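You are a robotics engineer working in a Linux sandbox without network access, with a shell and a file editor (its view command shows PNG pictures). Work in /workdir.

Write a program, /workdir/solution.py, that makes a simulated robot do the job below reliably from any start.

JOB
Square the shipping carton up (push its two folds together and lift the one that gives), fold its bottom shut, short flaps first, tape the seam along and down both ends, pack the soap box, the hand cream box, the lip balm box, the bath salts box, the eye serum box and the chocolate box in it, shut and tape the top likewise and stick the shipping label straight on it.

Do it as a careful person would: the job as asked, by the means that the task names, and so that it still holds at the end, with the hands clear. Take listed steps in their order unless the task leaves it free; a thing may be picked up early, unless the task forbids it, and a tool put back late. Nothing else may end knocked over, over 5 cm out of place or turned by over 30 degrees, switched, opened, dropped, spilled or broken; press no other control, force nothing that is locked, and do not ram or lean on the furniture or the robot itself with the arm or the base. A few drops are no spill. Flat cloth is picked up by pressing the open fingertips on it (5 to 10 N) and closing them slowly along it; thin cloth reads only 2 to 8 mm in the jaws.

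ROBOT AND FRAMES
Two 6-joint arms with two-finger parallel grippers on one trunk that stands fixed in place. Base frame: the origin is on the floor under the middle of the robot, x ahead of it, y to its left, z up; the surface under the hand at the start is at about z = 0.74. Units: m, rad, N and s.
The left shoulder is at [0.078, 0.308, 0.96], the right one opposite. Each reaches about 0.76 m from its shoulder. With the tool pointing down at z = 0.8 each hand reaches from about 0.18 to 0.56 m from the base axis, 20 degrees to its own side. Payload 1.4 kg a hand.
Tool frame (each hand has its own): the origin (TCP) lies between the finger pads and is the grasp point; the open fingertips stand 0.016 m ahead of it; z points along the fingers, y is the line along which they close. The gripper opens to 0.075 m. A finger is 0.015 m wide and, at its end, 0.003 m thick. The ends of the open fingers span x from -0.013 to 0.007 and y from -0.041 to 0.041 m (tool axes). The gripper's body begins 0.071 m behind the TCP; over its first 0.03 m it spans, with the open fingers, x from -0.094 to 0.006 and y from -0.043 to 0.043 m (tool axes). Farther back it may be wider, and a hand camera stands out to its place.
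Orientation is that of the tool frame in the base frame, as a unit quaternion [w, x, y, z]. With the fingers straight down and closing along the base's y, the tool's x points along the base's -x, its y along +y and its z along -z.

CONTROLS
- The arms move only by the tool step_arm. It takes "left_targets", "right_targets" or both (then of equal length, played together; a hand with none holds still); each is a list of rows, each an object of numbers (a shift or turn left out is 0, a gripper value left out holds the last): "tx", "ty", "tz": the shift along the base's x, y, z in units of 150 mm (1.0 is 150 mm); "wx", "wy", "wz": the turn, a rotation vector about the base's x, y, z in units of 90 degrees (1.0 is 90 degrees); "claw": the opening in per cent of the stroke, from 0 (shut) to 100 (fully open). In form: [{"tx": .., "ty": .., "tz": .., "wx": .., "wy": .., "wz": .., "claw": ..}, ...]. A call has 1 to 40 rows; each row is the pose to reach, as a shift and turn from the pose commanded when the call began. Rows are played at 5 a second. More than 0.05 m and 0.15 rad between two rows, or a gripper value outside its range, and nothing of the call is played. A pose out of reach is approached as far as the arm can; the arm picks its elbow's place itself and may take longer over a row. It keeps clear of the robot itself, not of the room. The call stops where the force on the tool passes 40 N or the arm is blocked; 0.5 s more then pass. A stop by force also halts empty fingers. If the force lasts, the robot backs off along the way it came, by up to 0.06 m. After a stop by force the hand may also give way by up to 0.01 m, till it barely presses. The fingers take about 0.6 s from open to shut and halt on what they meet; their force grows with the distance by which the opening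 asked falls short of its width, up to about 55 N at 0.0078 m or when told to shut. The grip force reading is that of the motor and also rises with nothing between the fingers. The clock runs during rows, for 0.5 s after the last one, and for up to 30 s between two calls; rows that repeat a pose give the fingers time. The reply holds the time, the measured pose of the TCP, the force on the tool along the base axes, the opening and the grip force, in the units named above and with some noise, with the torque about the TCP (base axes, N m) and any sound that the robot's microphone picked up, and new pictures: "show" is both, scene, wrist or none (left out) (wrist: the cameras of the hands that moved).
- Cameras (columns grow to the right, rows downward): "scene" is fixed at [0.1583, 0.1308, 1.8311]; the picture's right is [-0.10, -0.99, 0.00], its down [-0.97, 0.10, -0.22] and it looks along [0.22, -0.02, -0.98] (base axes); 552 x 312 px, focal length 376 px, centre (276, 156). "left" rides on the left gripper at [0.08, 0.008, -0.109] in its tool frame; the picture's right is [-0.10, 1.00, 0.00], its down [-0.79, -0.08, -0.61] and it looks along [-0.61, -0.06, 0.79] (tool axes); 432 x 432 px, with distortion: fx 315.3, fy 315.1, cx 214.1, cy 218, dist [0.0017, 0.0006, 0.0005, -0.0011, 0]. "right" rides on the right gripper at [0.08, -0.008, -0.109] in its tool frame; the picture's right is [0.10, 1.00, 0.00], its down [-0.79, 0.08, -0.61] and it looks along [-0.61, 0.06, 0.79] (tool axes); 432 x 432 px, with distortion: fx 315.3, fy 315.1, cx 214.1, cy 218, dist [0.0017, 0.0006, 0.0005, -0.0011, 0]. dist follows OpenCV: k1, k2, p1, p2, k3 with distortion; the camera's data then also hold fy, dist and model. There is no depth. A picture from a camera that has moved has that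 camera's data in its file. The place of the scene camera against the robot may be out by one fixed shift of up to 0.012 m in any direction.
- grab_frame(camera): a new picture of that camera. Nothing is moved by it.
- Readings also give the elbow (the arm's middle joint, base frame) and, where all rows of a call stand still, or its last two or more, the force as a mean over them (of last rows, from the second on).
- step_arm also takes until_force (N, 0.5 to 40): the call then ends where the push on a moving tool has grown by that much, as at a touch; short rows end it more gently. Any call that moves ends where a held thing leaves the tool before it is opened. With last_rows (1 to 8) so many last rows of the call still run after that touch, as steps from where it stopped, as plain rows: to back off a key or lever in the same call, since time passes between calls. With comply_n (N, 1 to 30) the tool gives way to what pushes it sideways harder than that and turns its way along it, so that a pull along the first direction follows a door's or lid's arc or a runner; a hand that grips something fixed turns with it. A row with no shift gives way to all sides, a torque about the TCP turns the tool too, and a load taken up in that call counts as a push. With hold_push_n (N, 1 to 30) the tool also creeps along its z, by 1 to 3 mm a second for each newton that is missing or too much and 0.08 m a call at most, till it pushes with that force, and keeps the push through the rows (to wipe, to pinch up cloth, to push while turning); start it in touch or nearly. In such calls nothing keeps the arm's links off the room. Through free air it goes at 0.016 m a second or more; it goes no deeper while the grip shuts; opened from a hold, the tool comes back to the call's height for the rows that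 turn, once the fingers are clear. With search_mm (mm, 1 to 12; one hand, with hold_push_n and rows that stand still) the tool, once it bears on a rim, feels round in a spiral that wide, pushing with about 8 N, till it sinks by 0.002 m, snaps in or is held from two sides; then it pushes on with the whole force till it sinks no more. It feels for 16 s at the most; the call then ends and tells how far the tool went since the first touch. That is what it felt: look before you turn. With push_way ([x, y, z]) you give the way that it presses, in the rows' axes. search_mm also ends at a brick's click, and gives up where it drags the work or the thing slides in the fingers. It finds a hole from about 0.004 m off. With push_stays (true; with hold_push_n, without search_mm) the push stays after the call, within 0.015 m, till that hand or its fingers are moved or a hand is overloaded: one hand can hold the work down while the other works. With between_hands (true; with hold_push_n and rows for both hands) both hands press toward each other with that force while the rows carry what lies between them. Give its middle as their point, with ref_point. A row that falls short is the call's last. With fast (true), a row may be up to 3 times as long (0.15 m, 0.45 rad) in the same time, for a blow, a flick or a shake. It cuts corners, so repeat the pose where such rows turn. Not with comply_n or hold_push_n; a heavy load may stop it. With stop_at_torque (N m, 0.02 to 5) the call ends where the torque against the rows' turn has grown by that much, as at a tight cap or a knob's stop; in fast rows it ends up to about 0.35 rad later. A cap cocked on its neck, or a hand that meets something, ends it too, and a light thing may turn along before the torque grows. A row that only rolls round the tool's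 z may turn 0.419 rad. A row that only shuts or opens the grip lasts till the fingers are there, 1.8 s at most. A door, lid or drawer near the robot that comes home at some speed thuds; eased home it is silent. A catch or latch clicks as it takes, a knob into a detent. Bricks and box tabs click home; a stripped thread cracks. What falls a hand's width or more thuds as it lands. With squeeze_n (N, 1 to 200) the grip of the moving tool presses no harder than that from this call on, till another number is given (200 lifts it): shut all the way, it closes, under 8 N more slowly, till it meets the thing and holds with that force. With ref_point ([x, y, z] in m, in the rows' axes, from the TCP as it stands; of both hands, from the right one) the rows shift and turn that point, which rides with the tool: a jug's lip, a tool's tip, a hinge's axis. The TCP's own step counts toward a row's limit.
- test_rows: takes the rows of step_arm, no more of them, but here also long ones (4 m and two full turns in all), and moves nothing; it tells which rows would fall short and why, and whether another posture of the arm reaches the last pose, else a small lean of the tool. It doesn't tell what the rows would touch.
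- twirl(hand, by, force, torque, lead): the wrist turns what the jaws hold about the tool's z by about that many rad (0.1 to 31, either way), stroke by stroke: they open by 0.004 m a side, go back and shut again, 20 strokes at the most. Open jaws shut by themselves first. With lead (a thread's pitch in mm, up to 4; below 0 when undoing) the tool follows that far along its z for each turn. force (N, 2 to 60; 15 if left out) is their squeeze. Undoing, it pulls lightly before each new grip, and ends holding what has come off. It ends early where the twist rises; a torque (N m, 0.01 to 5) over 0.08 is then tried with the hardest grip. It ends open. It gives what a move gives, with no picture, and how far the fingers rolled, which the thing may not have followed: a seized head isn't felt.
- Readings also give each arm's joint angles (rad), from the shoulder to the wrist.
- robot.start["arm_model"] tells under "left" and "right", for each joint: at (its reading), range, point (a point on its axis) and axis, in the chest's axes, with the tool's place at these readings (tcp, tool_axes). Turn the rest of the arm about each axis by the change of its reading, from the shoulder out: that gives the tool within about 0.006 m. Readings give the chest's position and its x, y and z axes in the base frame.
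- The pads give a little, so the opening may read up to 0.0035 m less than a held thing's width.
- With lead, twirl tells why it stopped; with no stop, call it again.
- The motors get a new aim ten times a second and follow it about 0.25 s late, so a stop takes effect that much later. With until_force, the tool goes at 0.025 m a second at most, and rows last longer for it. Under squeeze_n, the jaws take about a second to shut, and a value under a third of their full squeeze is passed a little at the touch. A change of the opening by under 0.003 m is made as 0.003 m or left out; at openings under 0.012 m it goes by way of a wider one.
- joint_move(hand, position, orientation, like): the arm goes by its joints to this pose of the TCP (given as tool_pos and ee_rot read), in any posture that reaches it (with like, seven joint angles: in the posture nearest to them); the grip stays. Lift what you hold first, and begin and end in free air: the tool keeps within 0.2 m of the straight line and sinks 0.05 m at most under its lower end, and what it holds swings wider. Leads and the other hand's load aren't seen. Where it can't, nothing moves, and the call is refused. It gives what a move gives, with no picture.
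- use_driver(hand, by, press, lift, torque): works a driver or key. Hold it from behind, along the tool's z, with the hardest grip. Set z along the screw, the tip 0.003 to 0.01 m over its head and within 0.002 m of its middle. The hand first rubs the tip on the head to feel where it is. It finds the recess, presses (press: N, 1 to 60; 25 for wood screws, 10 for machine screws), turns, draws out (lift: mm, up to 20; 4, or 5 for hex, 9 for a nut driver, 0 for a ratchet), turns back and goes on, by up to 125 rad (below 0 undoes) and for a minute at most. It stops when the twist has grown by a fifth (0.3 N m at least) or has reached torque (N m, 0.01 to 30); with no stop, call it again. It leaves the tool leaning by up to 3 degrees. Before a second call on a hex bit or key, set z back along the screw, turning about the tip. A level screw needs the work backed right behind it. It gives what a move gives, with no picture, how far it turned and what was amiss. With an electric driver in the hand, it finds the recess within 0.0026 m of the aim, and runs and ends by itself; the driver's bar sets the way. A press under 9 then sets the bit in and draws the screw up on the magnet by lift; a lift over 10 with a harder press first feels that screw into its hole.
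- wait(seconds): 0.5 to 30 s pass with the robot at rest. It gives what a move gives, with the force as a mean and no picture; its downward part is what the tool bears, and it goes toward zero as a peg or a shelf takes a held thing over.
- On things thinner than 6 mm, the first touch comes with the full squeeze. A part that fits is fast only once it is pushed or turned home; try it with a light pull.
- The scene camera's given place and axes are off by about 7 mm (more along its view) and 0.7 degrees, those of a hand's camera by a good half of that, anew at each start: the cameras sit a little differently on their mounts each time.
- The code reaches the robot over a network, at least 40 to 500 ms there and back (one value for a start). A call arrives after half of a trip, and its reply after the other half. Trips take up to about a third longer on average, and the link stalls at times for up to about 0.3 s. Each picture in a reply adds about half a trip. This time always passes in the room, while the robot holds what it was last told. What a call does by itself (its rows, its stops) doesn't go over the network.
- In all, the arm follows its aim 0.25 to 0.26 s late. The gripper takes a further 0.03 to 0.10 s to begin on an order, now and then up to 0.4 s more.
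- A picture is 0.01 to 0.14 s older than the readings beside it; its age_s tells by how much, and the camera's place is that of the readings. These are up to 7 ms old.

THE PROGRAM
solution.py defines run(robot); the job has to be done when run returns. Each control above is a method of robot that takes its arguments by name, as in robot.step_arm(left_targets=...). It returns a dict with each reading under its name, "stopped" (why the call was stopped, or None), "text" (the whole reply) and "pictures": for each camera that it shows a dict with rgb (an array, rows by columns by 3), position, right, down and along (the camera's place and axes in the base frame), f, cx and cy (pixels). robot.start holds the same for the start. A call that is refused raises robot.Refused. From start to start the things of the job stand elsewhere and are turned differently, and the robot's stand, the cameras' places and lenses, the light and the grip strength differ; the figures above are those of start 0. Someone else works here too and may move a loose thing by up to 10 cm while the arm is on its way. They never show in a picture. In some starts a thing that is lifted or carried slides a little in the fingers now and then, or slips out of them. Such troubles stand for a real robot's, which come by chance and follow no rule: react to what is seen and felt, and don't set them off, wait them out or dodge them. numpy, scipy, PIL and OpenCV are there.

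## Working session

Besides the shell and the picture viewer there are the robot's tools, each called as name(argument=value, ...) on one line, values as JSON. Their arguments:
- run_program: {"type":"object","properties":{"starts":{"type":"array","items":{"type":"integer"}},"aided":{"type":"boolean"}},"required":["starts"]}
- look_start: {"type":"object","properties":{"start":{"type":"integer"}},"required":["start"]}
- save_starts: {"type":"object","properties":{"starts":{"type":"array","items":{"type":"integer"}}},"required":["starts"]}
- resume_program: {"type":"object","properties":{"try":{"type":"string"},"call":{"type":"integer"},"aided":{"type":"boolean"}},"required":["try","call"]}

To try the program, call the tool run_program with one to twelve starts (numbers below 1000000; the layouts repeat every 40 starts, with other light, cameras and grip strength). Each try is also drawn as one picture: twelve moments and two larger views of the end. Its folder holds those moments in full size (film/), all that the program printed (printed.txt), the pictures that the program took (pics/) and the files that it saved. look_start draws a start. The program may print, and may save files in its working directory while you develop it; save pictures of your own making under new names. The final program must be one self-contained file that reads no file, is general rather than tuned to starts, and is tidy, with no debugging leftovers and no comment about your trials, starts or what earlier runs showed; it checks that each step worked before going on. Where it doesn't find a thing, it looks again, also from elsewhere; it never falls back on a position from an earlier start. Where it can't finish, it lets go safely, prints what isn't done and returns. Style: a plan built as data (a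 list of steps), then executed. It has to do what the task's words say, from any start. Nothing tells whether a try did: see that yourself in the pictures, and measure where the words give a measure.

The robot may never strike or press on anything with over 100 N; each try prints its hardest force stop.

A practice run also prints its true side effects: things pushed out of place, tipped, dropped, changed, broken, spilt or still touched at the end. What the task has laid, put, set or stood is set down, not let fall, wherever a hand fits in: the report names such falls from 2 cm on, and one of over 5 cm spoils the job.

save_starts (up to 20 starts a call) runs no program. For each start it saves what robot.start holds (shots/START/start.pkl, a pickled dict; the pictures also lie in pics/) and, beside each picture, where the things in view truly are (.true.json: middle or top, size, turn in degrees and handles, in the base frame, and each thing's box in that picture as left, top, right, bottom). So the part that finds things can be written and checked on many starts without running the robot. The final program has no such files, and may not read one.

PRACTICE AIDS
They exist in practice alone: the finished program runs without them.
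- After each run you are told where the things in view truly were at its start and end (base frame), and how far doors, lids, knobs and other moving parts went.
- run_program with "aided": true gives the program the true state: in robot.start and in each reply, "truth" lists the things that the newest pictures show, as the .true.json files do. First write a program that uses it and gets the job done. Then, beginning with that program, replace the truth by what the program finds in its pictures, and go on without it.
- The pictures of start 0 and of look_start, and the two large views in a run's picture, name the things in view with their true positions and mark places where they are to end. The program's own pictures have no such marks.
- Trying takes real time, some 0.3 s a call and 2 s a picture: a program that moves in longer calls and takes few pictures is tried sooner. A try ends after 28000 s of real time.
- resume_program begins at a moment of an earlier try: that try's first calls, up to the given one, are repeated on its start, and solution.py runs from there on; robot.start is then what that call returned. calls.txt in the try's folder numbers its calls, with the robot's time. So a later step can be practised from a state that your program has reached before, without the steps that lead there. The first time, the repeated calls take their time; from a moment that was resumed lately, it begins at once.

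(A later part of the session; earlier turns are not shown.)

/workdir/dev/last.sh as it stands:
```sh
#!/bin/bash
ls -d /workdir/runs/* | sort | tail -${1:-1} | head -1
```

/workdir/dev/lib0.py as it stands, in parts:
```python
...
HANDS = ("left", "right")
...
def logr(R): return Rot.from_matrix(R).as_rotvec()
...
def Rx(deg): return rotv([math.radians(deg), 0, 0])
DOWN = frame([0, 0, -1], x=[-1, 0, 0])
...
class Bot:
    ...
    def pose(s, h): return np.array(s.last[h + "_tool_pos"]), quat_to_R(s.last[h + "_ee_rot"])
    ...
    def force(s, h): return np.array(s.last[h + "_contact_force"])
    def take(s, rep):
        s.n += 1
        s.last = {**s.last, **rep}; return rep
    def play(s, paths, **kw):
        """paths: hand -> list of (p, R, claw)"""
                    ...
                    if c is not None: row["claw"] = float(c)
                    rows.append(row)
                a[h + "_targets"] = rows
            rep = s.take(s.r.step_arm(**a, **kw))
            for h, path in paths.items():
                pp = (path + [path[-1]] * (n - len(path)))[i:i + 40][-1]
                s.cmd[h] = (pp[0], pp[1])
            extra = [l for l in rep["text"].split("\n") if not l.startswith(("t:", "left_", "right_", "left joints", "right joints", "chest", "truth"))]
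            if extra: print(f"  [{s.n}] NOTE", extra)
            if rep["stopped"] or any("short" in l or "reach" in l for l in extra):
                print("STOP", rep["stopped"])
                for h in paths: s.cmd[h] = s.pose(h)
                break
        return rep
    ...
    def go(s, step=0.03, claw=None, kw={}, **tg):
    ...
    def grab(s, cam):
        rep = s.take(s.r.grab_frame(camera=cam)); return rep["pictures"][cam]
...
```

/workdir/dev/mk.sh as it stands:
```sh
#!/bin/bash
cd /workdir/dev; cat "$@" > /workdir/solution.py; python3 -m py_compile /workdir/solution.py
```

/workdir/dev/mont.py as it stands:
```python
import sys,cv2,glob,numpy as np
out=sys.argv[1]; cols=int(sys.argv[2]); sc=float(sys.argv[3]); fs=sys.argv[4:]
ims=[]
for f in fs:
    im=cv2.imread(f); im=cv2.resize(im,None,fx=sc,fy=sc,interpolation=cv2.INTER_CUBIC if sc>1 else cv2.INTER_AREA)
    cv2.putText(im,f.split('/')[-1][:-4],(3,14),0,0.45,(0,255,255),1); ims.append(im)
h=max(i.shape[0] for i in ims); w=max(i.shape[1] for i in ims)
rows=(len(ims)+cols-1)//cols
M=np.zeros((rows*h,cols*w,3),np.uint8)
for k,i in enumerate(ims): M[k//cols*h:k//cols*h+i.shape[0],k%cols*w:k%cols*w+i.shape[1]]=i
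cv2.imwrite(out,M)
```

run_program(starts=[4], aided=true)

```text
start 4: the program ran to its end; ended at 43 s after 27 calls; force stops 0; side effects: order gun is still touched; picture: runs/006_start4/film.png
truly, at the start (base frame, m): soap box middle [0.263, 0.379, 0.754], turned -88.0 degrees; shipping carton inside top [0.435, 0.19, 0.818], turned -122.0 degrees; hand cream box middle [0.277, 0.469, 0.755], turned -121.0 degrees; lip balm box middle [0.359, 0.386, 0.752], turned -72.0 degrees; bath salts box middle [0.403, 0.487, 0.756], turned -116.0 degrees; eye serum box middle [0.521, 0.34, 0.756], turned -111.0 degrees; chocolate box middle [0.555, 0.474, 0.751], turned -119.0 degrees; shipping label middle [0.356, -0.36, 0.815], turned -88.0 degrees; shipping carton right bottom flap middle [0.304, 0.053, 0.744], turned to -0.0 degrees (shut 90.0, open 0.0); shipping carton back bottom flap middle [0.319, 0.085, 0.751], turned to 0.0 degrees (shut 90.0, open 0.0); shipping carton back wall middle [0.392, 0.04, 0.751], turned to 178.0 degrees (shut 90.0, open 0.0); shipping carton back top flap middle [0.466, -0.005, 0.751], turned to 0.0 degrees (shut 90.0, open 0.0); shipping carton front bottom flap middle [0.397, 0.213, 0.742], turned to 0.0 degrees (shut 90.0, open 0.0); blue tape gun middle [0.391, -0.177, 0.769], turned -7.0 degrees; shipping carton left bottom flap middle [0.419, 0.241, 0.748], turned to 0.0 degrees (shut 90.0, open 0.0); shipping carton left wall middle [0.489, 0.197, 0.748], turned to 2.0 degrees (shut 90.0, open 0.0)
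truly, at the end (base frame, m): soap box middle [0.263, 0.379, 0.754], turned -88.0 degrees; shipping carton inside top [0.435, 0.19, 0.818], turned -122.0 degrees; hand cream box middle [0.277, 0.469, 0.755], turned -121.0 degrees; bath salts box middle [0.403, 0.487, 0.756], turned -116.0 degrees; eye serum box middle [0.521, 0.34, 0.756], turned -111.0 degrees; chocolate box middle [0.555, 0.474, 0.751], turned -119.0 degrees; shipping label middle [0.356, -0.36, 0.815], turned -88.0 degrees; blue tape gun middle [0.357, -0.098, 0.885], turned 70.0 degrees; shipping carton front bottom flap middle [0.397, 0.213, 0.742], turned to 0.0 degrees (shut 90.0, open 0.0); shipping carton left bottom flap middle [0.419, 0.241, 0.748], turned to 0.0 degrees (shut 90.0, open 0.0); shipping carton left wall middle [0.489, 0.197, 0.748], turned to 2.0 degrees (shut 90.0, open 0.0); shipping carton back bottom flap middle [0.319, 0.085, 0.751], turned to 0.0 degrees (shut 90.0, open 0.0); shipping carton back wall middle [0.392, 0.04, 0.751], turned to 178.0 degrees (shut 90.0, open 0.0); shipping carton right bottom flap middle [0.304, 0.053, 0.744], turned to -0.0 degrees (shut 90.0, open 0.0); shipping carton front top flap middle [0.544, 0.122, 0.742], turned to 0.0 degrees (shut 90.0, open 0.0); shipping carton right wall middle [0.374, 0.01, 0.744], turned to 2.0 degrees (shut 90.0, open 0.0)
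truly, parts that move: shipping carton right bottom flap turns from 90 (shut) to 0 (open) degrees: -0 at the start, -0 to -0 on the way, -0 at the end; shipping carton back bottom flap turns from 90 (shut) to 0 (open) degrees: 0 at the start, 0 to 0 on the way, 0 at the end; shipping carton back wall turns from 90 (shut) to 0 (open) degrees: 178 at the start, 178 to 178 on the way, 178 at the end; shipping carton back top flap turns from 90 (shut) to 0 (open) degrees: 0 at the start, 0 to 0 on the way, 0 at the end; shipping carton front bottom flap turns from 90 (shut) to 0 (open) degrees: 0 at the start, 0 to 0 on the way, 0 at the end; shipping carton left bottom flap turns from 90 (shut) to 0 (open) degrees: 0 at the start, 0 to 0 on the way, 0 at the end; shipping carton left wall turns from 90 (shut) to 0 (open) degrees: 2 at the start, 2 to 2 on the way, 2 at the end; shipping carton front top flap turns from 90 (shut) to 0 (open) degrees: 0 at the start, 0 to 0 on the way, 0 at the end
[2]  t=5.0 r p=[ 0.5152 -0.2243  0.8313] err=[-1.2 -1.7  1.3] rerr=[0.3 0.2 0. ] F=[-1.4  0.1  0.4] op=0.0751 q=[0.16 0.81 1.26 0.86 1.6  0.16]
[4]  t=8.2 r p=[ 0.5315 -0.1967  0.8305] err=[ 0.5 -0.1  0.5] rerr=[ 0.2 -0.1 -0.6] F=[2.9 1.4 0.2] op=0.0751 q=[ 0.3   0.86  1.2   0.88  1.63 -0.74]
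[6]  t=13.4 r p=[ 0.5306 -0.2485  0.8277] err=[-0.4  0.1 -2.3] rerr=[-0.1  0.4  0.2] F=[ 4.2  0.3 -0.9] op=0.0751 q=[0.03 0.78 1.36 0.8  1.58 1.07]
[12]  t=21.1 r p=[ 0.3096 -0.1859  0.7652] err=[-1.3 -0.1  0.2] rerr=[-0.2  0.3 -0.3] F=[-1.8 -0.5  0.5] op=0.0751 q=[0.46 0.29 2.48 0.09 1.76 0.56]
[14]  t=23.7 r p=[ 0.3105 -0.1842  0.7655] err=[-0.4  1.6  0.5] rerr=[0.4 0.3 0.3] F=[-1.1  0.  -0.2] op=0.0218 q=[0.46 0.29 2.48 0.08 1.75 0.55]
[16]  t=26.7 r p=[ 0.2936 -0.192   0.8731] err=[-17.3  -6.2 -11.9] rerr=[-1.5  4.5  0.5] F=[-0.1  0.4 -4.9] op=0.0218 q=[ 0.46 -0.02  2.27  0.68  1.74  0.55]
{'name': 'blue tape gun', 'centre': [0.372, -0.191, 0.869], 'size': [0.307, 0.125, 0.058], 'yaw': -9.0, 'tilt': 5, 'foot_top_z': [0.826, 0.913], 'handles': [[0.278, -0.195, 0.877]]}
[19]  t=31.1 r p=[ 0.3497 -0.1705  0.8896] err=[-10.3 -10.5 -10.4] rerr=[-3.2  2.1 -0.6] F=[-0.9  0.1 -4.1] op=0.0218 q=[ 0.4   0.18  1.98  0.81  1.34 -0.84]
{'name': 'blue tape gun', 'centre': [0.357, -0.098, 0.885], 'size': [0.307, 0.125, 0.058], 'yaw': 71.0, 'tilt': 7, 'foot_top_z': [0.837, 0.933], 'handles': [[0.342, -0.191, 0.895]]}
{'name': 'blue tape gun', 'centre': [0.357, -0.098, 0.885], 'size': [0.307, 0.125, 0.058], 'yaw': 70.0, 'tilt': 7, 'foot_top_z': [0.837, 0.934], 'handles': [[0.342, -0.191, 0.895]]}
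{'name': 'blue tape gun', 'centre': [0.357, -0.098, 0.885], 'size': [0.307, 0.125, 0.058], 'yaw': 70.0, 'tilt': 7, 'foot_top_z': [0.837, 0.934], 'handles': [[0.343, -0.191, 0.895]]}
[27]  t=42.3 l p=[0.4016 0.1595 0.8828] err=[ 1.6 -0.5  2.8] rerr=[ 0.2 -0.4  0.2] F=[-2.4 -0.9 -0.6] op=0.0751 q=[ 0.16  0.32  1.92  0.74  0.8  -1.35]
[27]  t=42.3 r p=[ 0.3501 -0.1705  0.8899] err=[ -9.9 -10.5 -10.1] rerr=[-3.1  2.1 -0.6] F=[-1.  -1.2 -4.2] op=0.0218 q=[ 0.4   0.18  1.98  0.81  1.34 -0.84]
```

```bash
cd /workdir; R=$(dev/last.sh); echo $R; python3 dev/mont.py /tmp/m.png 4 1.0 $(ls $R/pics/*.png | tail -n +4 | grep -v scene)
```

```text
/workdir/runs/006_start4
```

View /tmp/m.png

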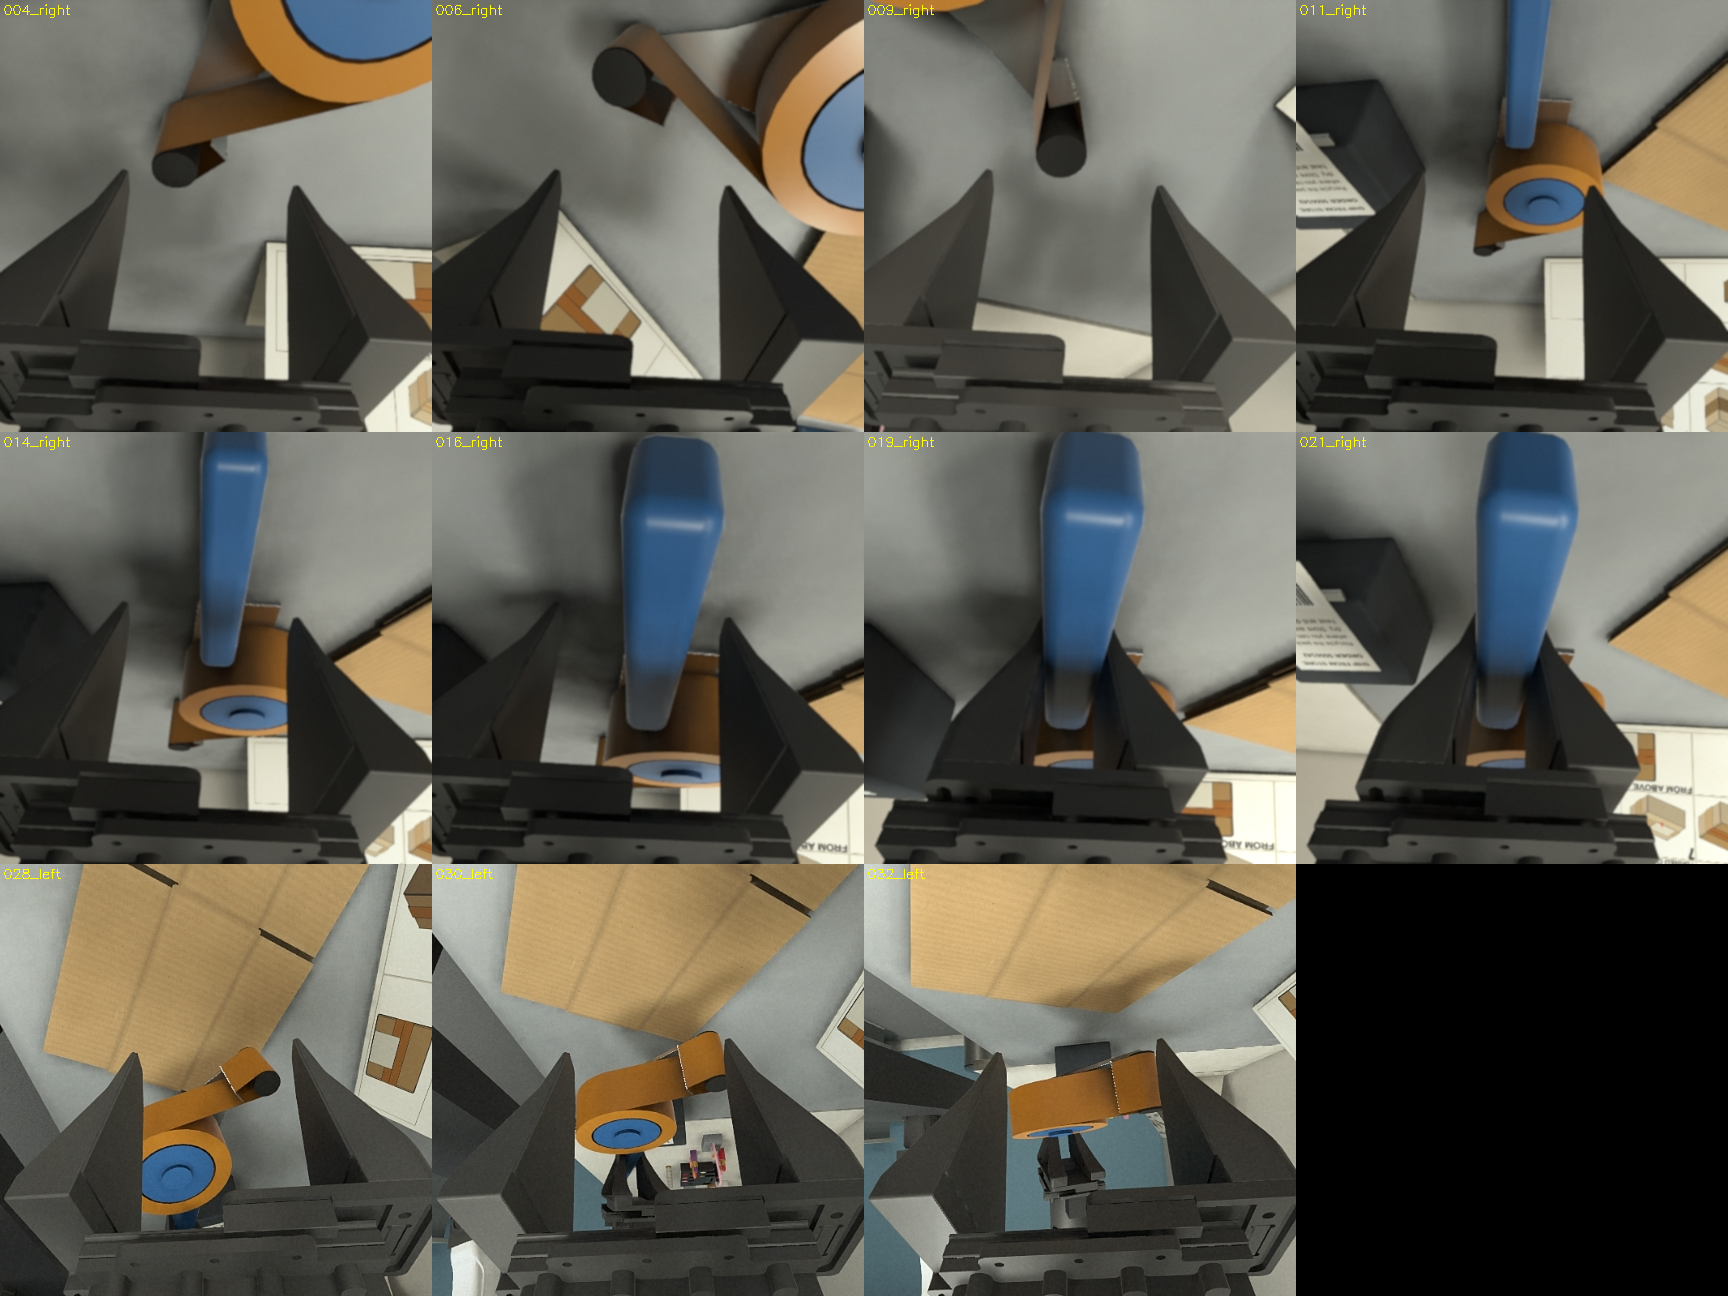

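```bash
cd /workdir; R=$(dev/last.sh); python3 -c "
import cv2,numpy as np
def c(f,x,y,s=160):
    im=cv2.imread('$R/pics/'+f+'.png')[y:y+s,x:x+s].astype('f4')/255
    return cv2.resize((im**0.65*255).astype('u1'),(480,480),interpolation=cv2.INTER_CUBIC)
cv2.imwrite('/tmp/m.png',np.vstack([np.hstack([c('004_right',110,50),c('006_right',130,0),c('009_right',110,30)]),np.hstack([c('028_left',160,140),c('030_left',170,130),c('032_left',170,140)])]))"
```

```text
(no output)
```

View /tmp/m.png

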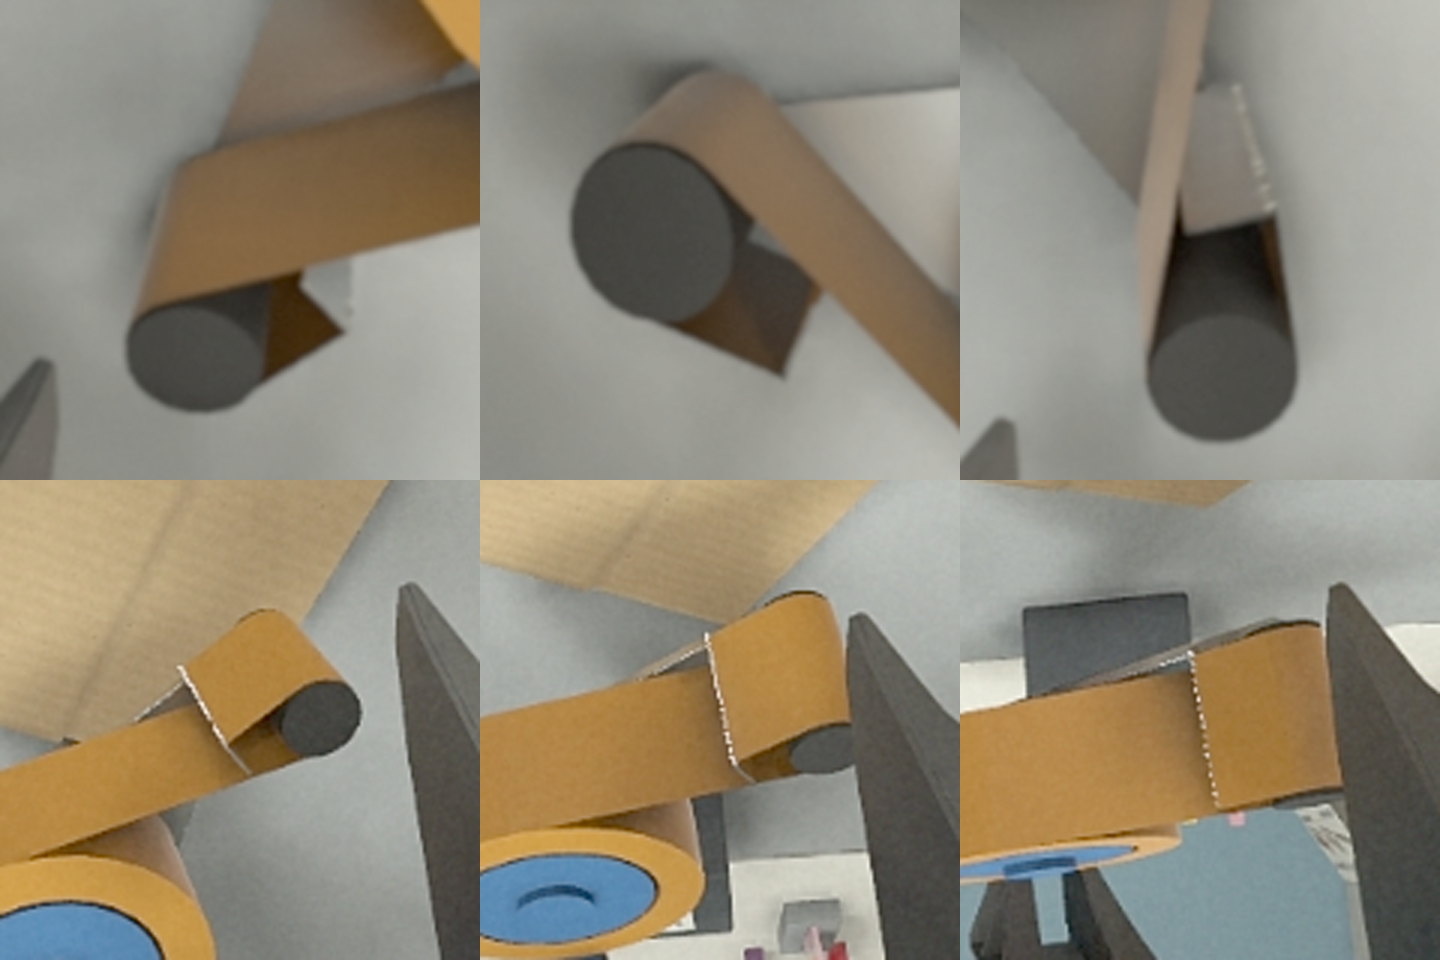

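```bash
cd /workdir/dev && cat >> lib0.py <<'E'
def carton_state(b):
    out = []
    for t in b.last.get("truth", []):
        n = t["name"]
        if n == "shipping carton": out.insert(0, f"C{t['centre']} yaw {t['yaw']} tilt {t['tilt']}")
        elif n.startswith("shipping carton") and "now" in t:
            out.append("".join(w[0].upper() if i == 0 else w[0] for i, w in enumerate(n.split()[2:4])).replace("Fb","Fb") + f"={t['now']:.0f}")
    return " ".join(out[:1] + sorted(out[1:]))
def snap(b, tag="", cam="scene"):
    b.grab(cam); print(f"[{b.n}] {tag}:", carton_state(b))
def brief(b, tag="", hands=HANDS):
    s = f"[{b.n}] {tag} t={b.last['t']:.0f}"
    for h in hands:
        p, R = b.pose(h); pc, Rc = b.cmd[h]
        s += f" | {h[0]} {p.round(3)} e{((p-pc)*1000).round(0)} r{np.degrees(logr(R@Rc.T)).round(0)} F{b.force(h).round(0)} op{b.last[h+'_opening']*1000:.0f}"
    print(s.replace(". ", " ").replace(".]", "]"))
np.set_printoptions(suppress=True, linewidth=200)
E
cat > e3.py <<'E'
def run(robot):
    b = Bot(robot)
    cx, cy = 0.385, 0.11
    RL = Rx(-45) @ DOWN; RR = Rx(40) @ DOWN
    print(RL[:, 2], RR[:, 2])
    def L(tip): return (np.array(tip) - 0.016 * RL[:, 2], RL)
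    def Rr(tip): return (np.array(tip) - 0.016 * RR[:, 2], RR)
    b.go(left=L([cx, cy + 0.125, 0.85]), right=Rr([cx, cy - 0.275, 0.85]), claw=0)
    b.go(left=L([cx, cy + 0.125, 0.765]), right=Rr([cx, cy - 0.275, 0.765])); brief(b)
    b.grab('left'); b.grab('right')
    b.go(left=L([cx, cy + 0.125, 0.72]), step=0.005, kw=dict(until_force=3)); brief(b, 'touch')
    b.go(right=Rr([cx, cy - 0.275, 0.72]), step=0.005, kw=dict(until_force=3)); brief(b, 'touch')
    zl = b.pose('left')[0][2] + 0.016 * RL[2, 2]; zr = b.pose('right')[0][2] + 0.016 * RR[2, 2]
    print(zl, zr)
    b.go(left=L([cx, cy + 0.112, zl]), right=Rr([cx, cy - 0.255, zr + 0.001]), step=0.005); brief(b); snap(b); b.grab('left'); b.grab('right')
    for th0, th1 in ((0, 20), (20, 50), (50, 90)):
        path = []
        for th in np.linspace(th0, th1, 9)[1:]:
            t = math.radians(th)
            path.append((*Rr([cx, cy - 0.11 - 0.14 * math.cos(t), zr + 0.14 * math.sin(t)]), None))
        b.play({'right': path}); brief(b, th1); snap(b)
    b.grab('left'); b.grab('right')
    for y in (0.03, 0.08, 0.15):
        b.go(right=Rr([cx, cy - 0.11 - y, zr + 0.12]), step=0.01); snap(b, 'back')
    b.take(robot.wait(seconds=10)); snap(b)
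E
sed -i 's/RL = Rx(-45) @ DOWN; RR = Rx(40) @ DOWN/RL = Rx(-45) @ DOWN; RR = Rx(40) @ DOWN/' e3.py
python3 -c "
from lib0 import *
print((Rx(-45)@DOWN)[:,2])"
./mk.sh lib0.py e3.py
```

```text
[ 0.         -0.70710678 -0.70710678]
```

run_program(starts=[19], aided=true)

```text
start 19: the program ran to its end; ended at 33 s after 26 calls; force stops 0; side effects: none; picture: runs/007_start19/film.png
truly, at the start (base frame, m): shipping carton middle [0.385, 0.11, 0.742], turned -90.0 degrees; soap box middle [0.29, 0.31, 0.754], turned -86.0 degrees; shipping carton inside top [0.343, 0.11, 0.818], turned -90.0 degrees; hand cream box middle [0.29, 0.405, 0.755], turned -95.0 degrees; lip balm box middle [0.412, 0.31, 0.752], turned -93.0 degrees; bath salts box middle [0.412, 0.405, 0.756], turned -84.0 degrees; eye serum box middle [0.534, 0.31, 0.756], turned -88.0 degrees; chocolate box middle [0.534, 0.405, 0.751], turned -94.0 degrees; shipping label middle [0.37, -0.41, 0.815], turned -90.0 degrees; shipping carton back bottom flap middle [0.299, -0.04, 0.751], turned to 0.0 degrees (shut 90.0, open 0.0); shipping carton back wall middle [0.385, -0.04, 0.751], turned to 178.0 degrees (shut 90.0, open 0.0); shipping carton front bottom flap middle [0.299, 0.11, 0.742], turned to 0.0 degrees (shut 90.0, open 0.0); shipping carton left bottom flap middle [0.303, 0.145, 0.748], turned to 0.0 degrees (shut 90.0, open 0.0); shipping carton left wall middle [0.385, 0.145, 0.748], turned to 2.0 degrees (shut 90.0, open 0.0); shipping carton back top flap middle [0.471, -0.04, 0.751], turned to 0.0 degrees (shut 90.0, open 0.0); shipping carton front top flap middle [0.471, 0.11, 0.742], turned to 0.0 degrees (shut 90.0, open 0.0)
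truly, at the end (base frame, m): shipping carton middle [0.385, 0.11, 0.742], turned -90.0 degrees; soap box middle [0.29, 0.31, 0.754], turned -86.0 degrees; shipping carton inside top [0.343, 0.11, 0.818], turned -90.0 degrees; hand cream box middle [0.29, 0.405, 0.755], turned -95.0 degrees; lip balm box middle [0.412, 0.31, 0.752], turned -93.0 degrees; bath salts box middle [0.412, 0.405, 0.756], turned -84.0 degrees; eye serum box middle [0.534, 0.31, 0.756], turned -88.0 degrees; chocolate box middle [0.534, 0.405, 0.751], turned -94.0 degrees; shipping label middle [0.37, -0.41, 0.815], turned -90.0 degrees; shipping carton left wall middle [0.385, 0.145, 0.748], turned to 2.0 degrees (shut 90.0, open 0.0); shipping carton left top flap middle [0.467, 0.145, 0.748], turned to 0.0 degrees (shut 90.0, open 0.0); shipping carton left bottom flap middle [0.303, 0.145, 0.748], turned to 0.0 degrees (shut 90.0, open 0.0); shipping carton front top flap middle [0.471, 0.11, 0.742], turned to 0.0 degrees (shut 90.0, open 0.0); shipping carton front bottom flap middle [0.299, 0.11, 0.742], turned to 0.0 degrees (shut 90.0, open 0.0); blue tape gun middle [0.409, -0.253, 0.769], turned 5.0 degrees; shipping carton right wall middle [0.385, -0.075, 0.744], turned to 2.0 degrees (shut 90.0, open 0.0)
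truly, parts that move: shipping carton back bottom flap turns from 90 (shut) to 0 (open) degrees: 0 at the start, 0 to 0 on the way, 0 at the end; shipping carton back wall turns from 90 (shut) to 0 (open) degrees: 178 at the start, 178 to 178 on the way, 178 at the end; shipping carton front bottom flap turns from 90 (shut) to 0 (open) degrees: 0 at the start, 0 to 0 on the way, 0 at the end; shipping carton left bottom flap turns from 90 (shut) to 0 (open) degrees: 0 at the start, 0 to 0 on the way, 0 at the end; shipping carton left wall turns from 90 (shut) to 0 (open) degrees: 2 at the start, 2 to 2 on the way, 2 at the end; shipping carton back top flap turns from 90 (shut) to 0 (open) degrees: 0 at the start, 0 to 0 on the way, 0 at the end; shipping carton front top flap turns from 90 (shut) to 0 (open) degrees: 0 at the start, 0 to 0 on the way, 0 at the end; shipping carton left top flap turns from 90 (shut) to 0 (open) degrees: 0 at the start, 0 to 0 on the way, 0 at the end
[ 0.         -0.70710678 -0.70710678] [ 0.          0.64278761 -0.76604444]
[2]  t=3 | l [0.387 0.245 0.781] e[ 2 -2  5] r[ 0 -0  0] F[-1  0  0] op0 | r [ 0.385 -0.175  0.784] e[0 0 7] r[ 1 -0 -0] F[-2  1  4] op0
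  [5] NOTE ["stopped in row 7 (left hand): the force on the tool changed by as much as was asked; the commanded pose now lies on the row's line, as far along as the tool got"]
STOP stopped in row 7 (left hand): the force on the tool changed by as much as was asked; the commanded pose now lies on the row's line, as far along as the tool got
[5] touch t=6 | l [0.385 0.246 0.754] e[0 0 0] r[0 0 0] F[ 0  1 -0] op0 | r [ 0.385 -0.174  0.786] e[0 1 8] r[ 1  0 -0] F[ 1 -1  1] op0
  [6] NOTE ["stopped in row 3 (right hand): the force on the tool changed by as much as was asked; the commanded pose now lies on the row's line, as far along as the tool got"]
STOP stopped in row 3 (right hand): the force on the tool changed by as much as was asked; the commanded pose now lies on the row's line, as far along as the tool got
[6] touch t=7 | l [0.385 0.246 0.754] e[-0  0 -0] r[-0 -0 -0] F[0 1 0] op0 | r [ 0.385 -0.173  0.785] e[0 0 0] r[0 0 0] F[0 1 0] op0
0.7425862915010266 0.7731432889101086
[7]  t=8 | l [0.384 0.235 0.751] e[-1  2 -3] r[ 0  0 -0] F[ 1  1 -0] op0 | r [ 0.385 -0.158  0.785] e[-0 -3 -1] r[-0 -0  0] F[ 0 -1 -1] op0
[8] : C[0.385, 0.11, 0.742] yaw -90.0 tilt 0 Bb=0 Bw=178 Lb=0 Lt=0 Lw=2 Rb=-0 Rw=2
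[11] 20 t=11 | l [0.384 0.235 0.751] e[-1  2 -3] r[ 0  0 -0] F[ 0  1 -1] op0 | r [ 0.384 -0.144  0.831] e[-1 -3 -2] r[-0  0  0] F[-1 -1 -1] op0
[12] : C[0.385, 0.11, 0.742] yaw -90.0 tilt 0 Bb=0 Bw=178 Lb=0 Lt=0 Lw=2 Rb=-0 Rw=2
[13] 50 t=14 | l [0.384 0.235 0.751] e[-1  2 -3] r[ 0  0 -0] F[ 1  1 -1] op0 | r [ 0.385 -0.103  0.889] e[-0 -3 -4] r[-1  0  0] F[1 0 1] op0
[14] : C[0.385, 0.11, 0.742] yaw -90.0 tilt 0 Bb=0 Bw=178 Fb=0 Lb=0 Lt=0 Lw=2 Rb=-0 Rw=2
[15] 90 t=16 | l [0.384 0.235 0.751] e[-1  2 -3] r[ 0  0 -0] F[ 1  0 -1] op0 | r [ 0.382 -0.014  0.927] e[-3 -4  2] r[-1 -0  0] F[-1 -1  0] op0
[16] : C[0.385, 0.11, 0.742] yaw -90.0 tilt 0 Bb=0 Bt=0 Bw=178 Fb=0 Lb=0 Lt=0 Lw=2 Rw=2
[20] back: C[0.385, 0.11, 0.742] yaw -90.0 tilt 0 Bb=0 Bw=178 Fb=0 Ft=0 Lb=0 Lt=0 Lw=2
[22] back: C[0.385, 0.11, 0.742] yaw -90.0 tilt 0 Bb=0 Bw=178 Fb=0 Ft=0 Lb=0 Lt=0 Lw=2
[24] back: C[0.385, 0.11, 0.742] yaw -90.0 tilt 0 Bw=178 Fb=0 Ft=0 Lb=0 Lt=0 Lw=2
[26] : C[0.385, 0.11, 0.742] yaw -90.0 tilt 0 Bw=178 Fb=0 Ft=0 Lb=0 Lt=0 Lw=2
```

```bash
cd /workdir; R=$(dev/last.sh); echo $R; python3 dev/mont.py /tmp/m.png 4 0.8 $(ls $R/pics/*.png | tail -n +4 )
```

```text
/workdir/runs/007_start19
```

View /tmp/m.png

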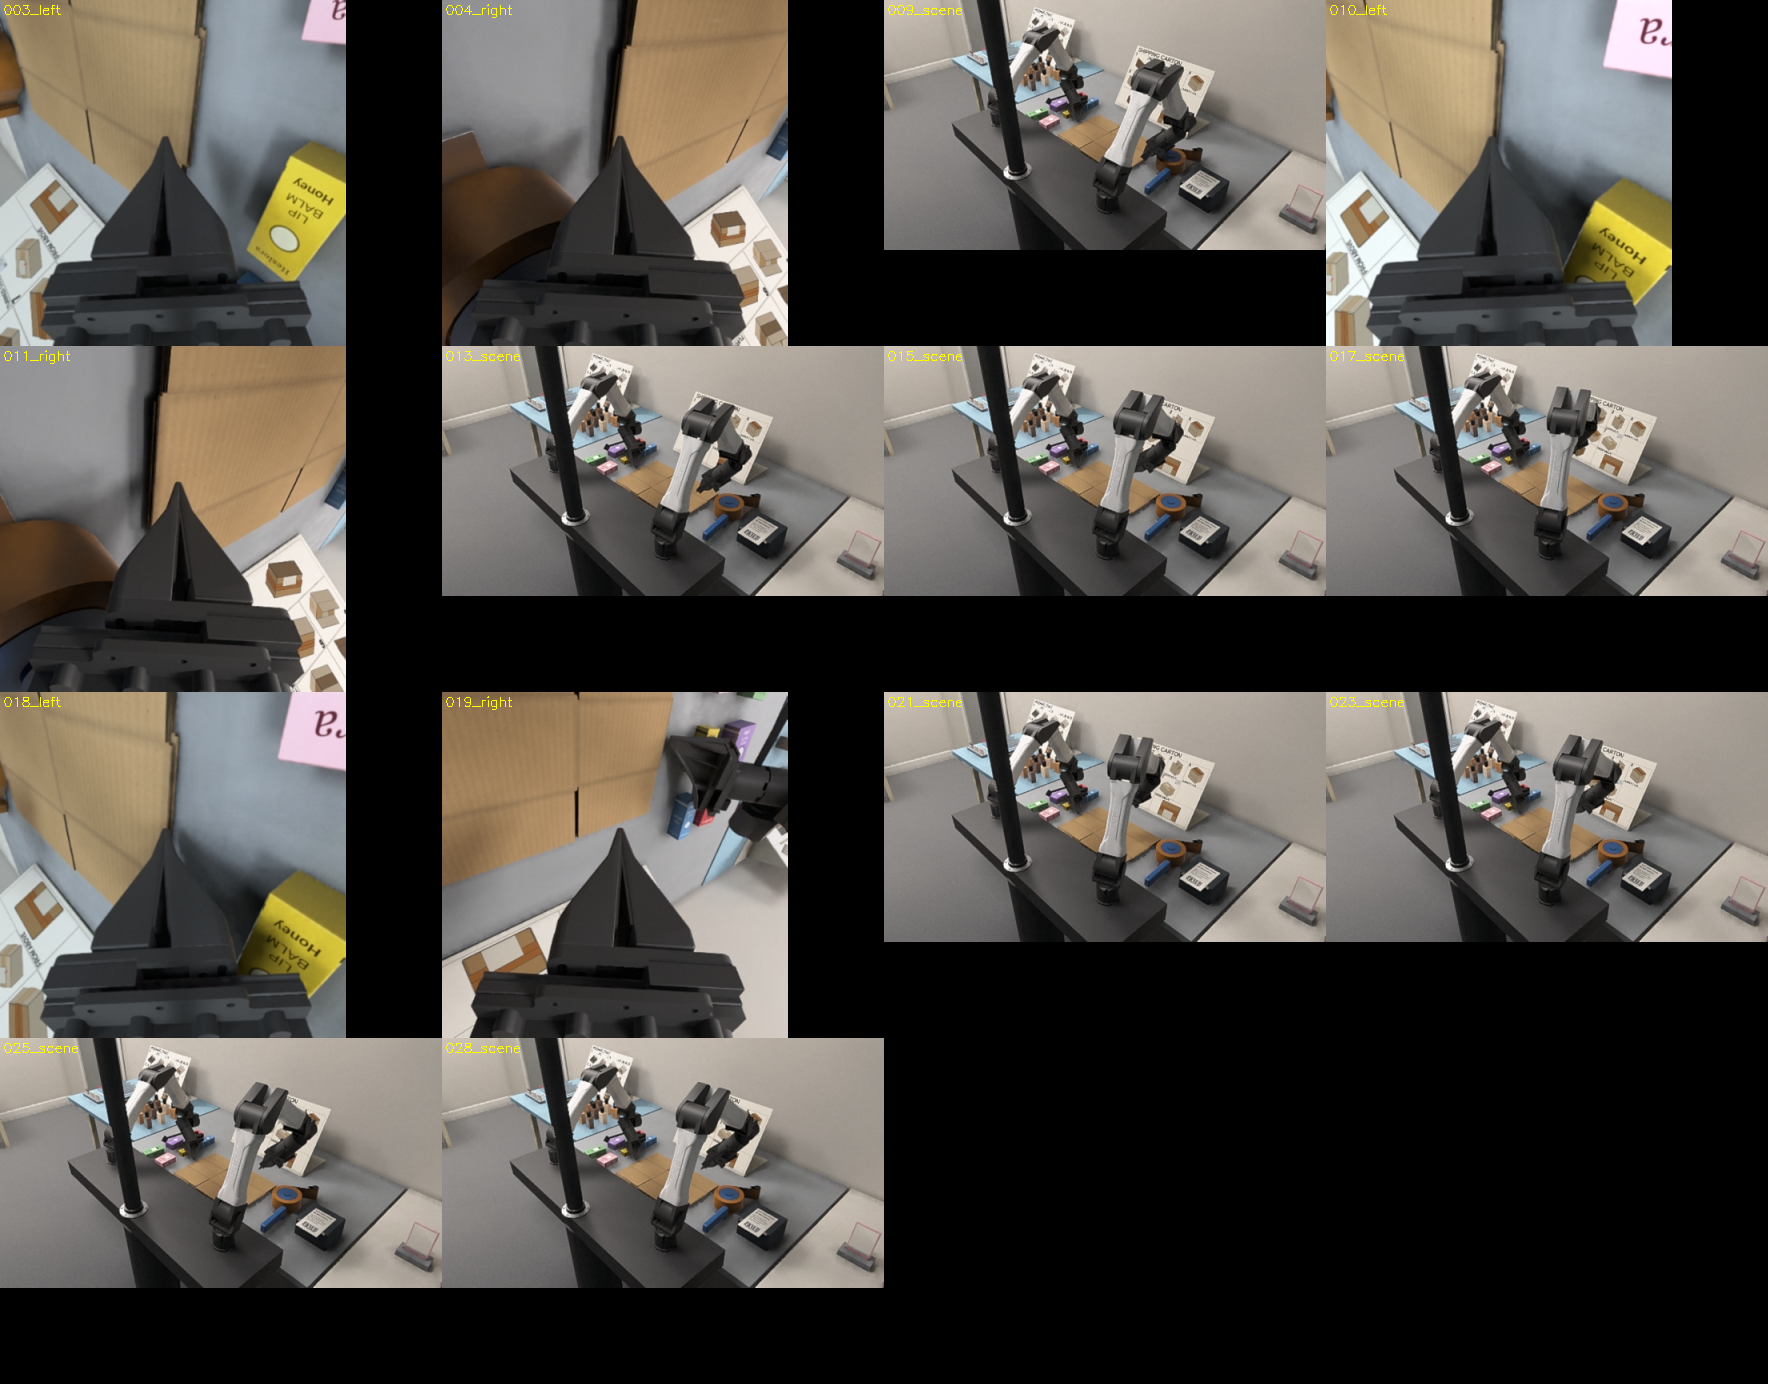

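```bash
cd /workdir/dev && python3 - <<'E'
s=open('lib0.py').read()
s=s.replace('''            if extra: print(f"  [{s.n}] NOTE", extra)
''','''            if extra: print(f"  [{s.n}] NOTE", [e[:110] for e in extra])
''').replace('''                print("STOP", rep["stopped"])
''','')
open('lib0.py','w').write(s)
E
cat > e3.py <<'E'
def run(robot):
    b = Bot(robot)
    cx, cy = 0.385, 0.11
    RL = Rx(-35) @ DOWN; RR = Rx(8) @ DOWN
    def L(tip): return (np.array(tip) - 0.016 * RL[:, 2], RL)
    def Rr(tip): return (np.array(tip) - 0.016 * RR[:, 2], RR)
    b.go(left=L([cx, cy + 0.125, 0.85]), right=Rr([cx, cy - 0.272, 0.85]), claw=0)
    b.go(left=L([cx, cy + 0.125, 0.755]), right=Rr([cx, cy - 0.272, 0.76]))
    b.go(left=L([cx, cy + 0.125, 0.72]), step=0.005, kw=dict(until_force=3)); brief(b, 'touch')
    b.go(right=Rr([cx, cy - 0.272, 0.72]), step=0.005, kw=dict(until_force=3)); brief(b, 'touch')
    zl = b.pose('left')[0][2] + 0.016 * RL[2, 2]; zr = b.pose('right')[0][2] + 0.016 * RR[2, 2]
    b.go(left=L([cx, cy + 0.108, zl]), right=Rr([cx, cy - 0.25, zr + 0.001]), step=0.005); brief(b); snap(b); b.grab('left'); b.grab('right')
    for th0, th1 in ((0, 20), (20, 50), (50, 90)):
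        path = []
        for th in np.linspace(th0, th1, 9)[1:]:
            t = math.radians(th)
            path.append((*Rr([cx, cy - 0.11 - 0.135 * math.cos(t), zr + 0.135 * math.sin(t)]), None))
        b.play({'right': path}); brief(b, th1); snap(b)
    b.grab('left'); b.grab('right')
    for y in (0.03, 0.08, 0.15):
        b.go(right=Rr([cx, cy - 0.11 - y, zr + 0.12]), step=0.01); snap(b, 'back')
    b.take(robot.wait(seconds=10)); snap(b)
E
./mk.sh lib0.py e3.py
```

```text
(no output)
```

run_program(starts=[19], aided=true)

```text
start 19: the program ran to its end; ended at 34 s after 24 calls; force stops 0; side effects: order box left is still touched; picture: runs/008_start19/film.png
truly, at the start (base frame, m): shipping carton middle [0.385, 0.11, 0.742], turned -90.0 degrees; soap box middle [0.29, 0.31, 0.754], turned -86.0 degrees; shipping carton inside top [0.343, 0.11, 0.818], turned -90.0 degrees; hand cream box middle [0.29, 0.405, 0.755], turned -95.0 degrees; lip balm box middle [0.412, 0.31, 0.752], turned -93.0 degrees; bath salts box middle [0.412, 0.405, 0.756], turned -84.0 degrees; eye serum box middle [0.534, 0.31, 0.756], turned -88.0 degrees; chocolate box middle [0.534, 0.405, 0.751], turned -94.0 degrees; shipping label middle [0.37, -0.41, 0.815], turned -90.0 degrees; shipping carton back bottom flap middle [0.299, -0.04, 0.751], turned to 0.0 degrees (shut 90.0, open 0.0); shipping carton back wall middle [0.385, -0.04, 0.751], turned to 178.0 degrees (shut 90.0, open 0.0); shipping carton front bottom flap middle [0.299, 0.11, 0.742], turned to 0.0 degrees (shut 90.0, open 0.0); shipping carton left bottom flap middle [0.303, 0.145, 0.748], turned to 0.0 degrees (shut 90.0, open 0.0); shipping carton left wall middle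 [0.385, 0.145, 0.748], turned to 2.0 degrees (shut 90.0, open 0.0); shipping carton back top flap middle [0.471, -0.04, 0.751], turned to 0.0 degrees (shut 90.0, open 0.0); shipping carton front top flap middle [0.471, 0.11, 0.742], turned to 0.0 degrees (shut 90.0, open 0.0)
truly, at the end (base frame, m): shipping carton middle [0.385, 0.111, 0.742], turned -91.0 degrees; soap box middle [0.29, 0.31, 0.754], turned -86.0 degrees; shipping carton inside top [0.343, 0.111, 0.819], turned -91.0 degrees; hand cream box middle [0.29, 0.405, 0.755], turned -95.0 degrees; lip balm box middle [0.412, 0.31, 0.752], turned -93.0 degrees; bath salts box middle [0.412, 0.405, 0.756], turned -84.0 degrees; eye serum box middle [0.534, 0.31, 0.756], turned -88.0 degrees; shipping label middle [0.37, -0.41, 0.815], turned -90.0 degrees; shipping carton left wall middle [0.386, 0.146, 0.748], turned to 2.0 degrees (shut 90.0, open 0.0); shipping carton left top flap middle [0.468, 0.145, 0.748], turned to 0.1 degrees (shut 90.0, open 0.0); shipping carton left bottom flap middle [0.303, 0.147, 0.748], turned to 0.2 degrees (shut 90.0, open 0.0); shipping carton front top flap middle [0.472, 0.11, 0.742], turned to 0.2 degrees (shut 90.0, open 0.0); shipping carton right wall middle [0.383, -0.074, 0.744], turned to 2.0 degrees (shut 90.0, open 0.0); shipping carton front bottom flap middle [0.299, 0.112, 0.742], turned to -0.1 degrees (shut 90.0, open 0.0); blue tape gun middle [0.409, -0.253, 0.769], turned 5.0 degrees; shipping carton back wall middle [0.384, -0.039, 0.751], turned to 178.0 degrees (shut 90.0, open 0.0)
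truly, parts that move: shipping carton back bottom flap turns from 90 (shut) to 0 (open) degrees: 0 at the start, 0 to 0 on the way, 0 at the end; shipping carton back wall turns from 90 (shut) to 0 (open) degrees: 178 at the start, 177.9 to 178 on the way, 178 at the end; shipping carton front bottom flap turns from 90 (shut) to 0 (open) degrees: 0 at the start, -0.1 to 0 on the way, -0.1 at the end; shipping carton left bottom flap turns from 90 (shut) to 0 (open) degrees: 0 at the start, 0 to 0.2 on the way, 0.2 at the end; shipping carton left wall turns from 90 (shut) to 0 (open) degrees: 2 at the start, 2 to 2.1 on the way, 2 at the end; shipping carton back top flap turns from 90 (shut) to 0 (open) degrees: 0 at the start, 0 to 0 on the way, 0 at the end; shipping carton front top flap turns from 90 (shut) to 0 (open) degrees: 0 at the start, 0 to 0.2 on the way, 0.2 at the end; shipping carton left top flap turns from 90 (shut) to 0 (open) degrees: 0 at the start, 0 to 0.1 on the way, 0.1 at the end
  [3] NOTE ['stopped in row 7 (left hand): the force on the tool changed by as much as was asked; the commanded pose now li']
[3] touch t=6 | l [0.386 0.244 0.746] e[0 0 0] r[0 0 0] F[ 0 -0 -0] op0 | r [ 0.386 -0.166  0.777] e[ 1 -2  1] r[-0 -0 -0] F[-1  0 -0] op0
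  [4] NOTE ['stopped in row 7 (right hand): the force on the tool changed by as much as was asked; the commanded pose now l']
[4] touch t=8 | l [0.386 0.244 0.746] e[0 0 0] r[-0  0  0] F[-0 -0  1] op0 | r [ 0.386 -0.166  0.756] e[0 0 0] r[0 0 0] F[ 0 -0  1] op0
[5]  t=9 | l [0.389 0.233 0.747] e[4 6 0] r[ 1 -1  0] F[1 3 2] op0 | r [ 0.385 -0.15   0.758] e[ 0 -8  1] r[-1 -0 -0] F[-2 -3  1] op0
[6] : C[0.385, 0.115, 0.742] yaw -90.0 tilt 0 Bb=0 Bt=0 Bw=178 Lb=0 Lt=0 Lw=2
[9] 20 t=12 | l [0.389 0.233 0.747] e[4 6 0] r[ 1 -1  0] F[1 3 1] op0 | r [ 0.379 -0.146  0.795] e[ -6 -17  -7] r[-3  1 -0] F[-2 -4 -1] op0
[10] : C[0.383, 0.116, 0.753] yaw -91.0 tilt 6 Bt=0 Bw=178 Lb=0 Lt=0 Lw=2 Rb=-0 Rw=2
[11] 50 t=14 | l [0.389 0.234 0.747] e[4 6 0] r[ 1 -0  0] F[2 4 3] op0 | r [ 0.375 -0.133  0.853] e[-10 -44  -7] r[-9  3  0] F[ -4 -10   1] op0
[12] : C[0.382, 0.119, 0.769] yaw -92.0 tilt 15 Bb=0 Bt=0 Bw=178 Lb=0 Lt=0 Lw=2 Rb=-0 Rw=2
[13] 90 t=17 | l [0.39  0.242 0.747] e[ 5 15  0] r[ 2 -1  0] F[ 1 10  7] op0 | r [ 0.368 -0.102  0.905] e[ -17 -100   14] r[-20   4   0] F[ -3 -19   6] op0
[14] : C[0.38, 0.134, 0.785] yaw -93.0 tilt 23 Bb=0 Bt=0 Bw=178 Lb=0 Lt=0 Lw=2 Rb=-0 Rw=2
[18] back: C[0.381, 0.133, 0.777] yaw -93.0 tilt 19 Bb=0 Bt=0 Bw=178 Lb=0 Lt=0 Lw=2 Rb=-0 Rw=2
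[20] back: C[0.381, 0.133, 0.774] yaw -92.0 tilt 17 Bb=0 Bt=0 Bw=178 Lb=0 Lt=0 Lw=2 Rb=-0 Rw=2
[22] back: C[0.385, 0.111, 0.742] yaw -91.0 tilt 0 Bw=178 Fb=-0 Lb=0 Lt=0 Lw=2 Rb=0 Rw=2
[24] : C[0.385, 0.111, 0.742] yaw -91.0 tilt 0 Bw=178 Fb=-0 Lb=0 Lt=0 Lw=2 Rb=0 Rw=2
```

```bash
cd /workdir; R=$(dev/last.sh); echo $R; python3 dev/mont.py /tmp/m.png 4 0.7 $(ls $R/pics/*.png | tail -n +4 )
```

```text
/workdir/runs/008_start19
```

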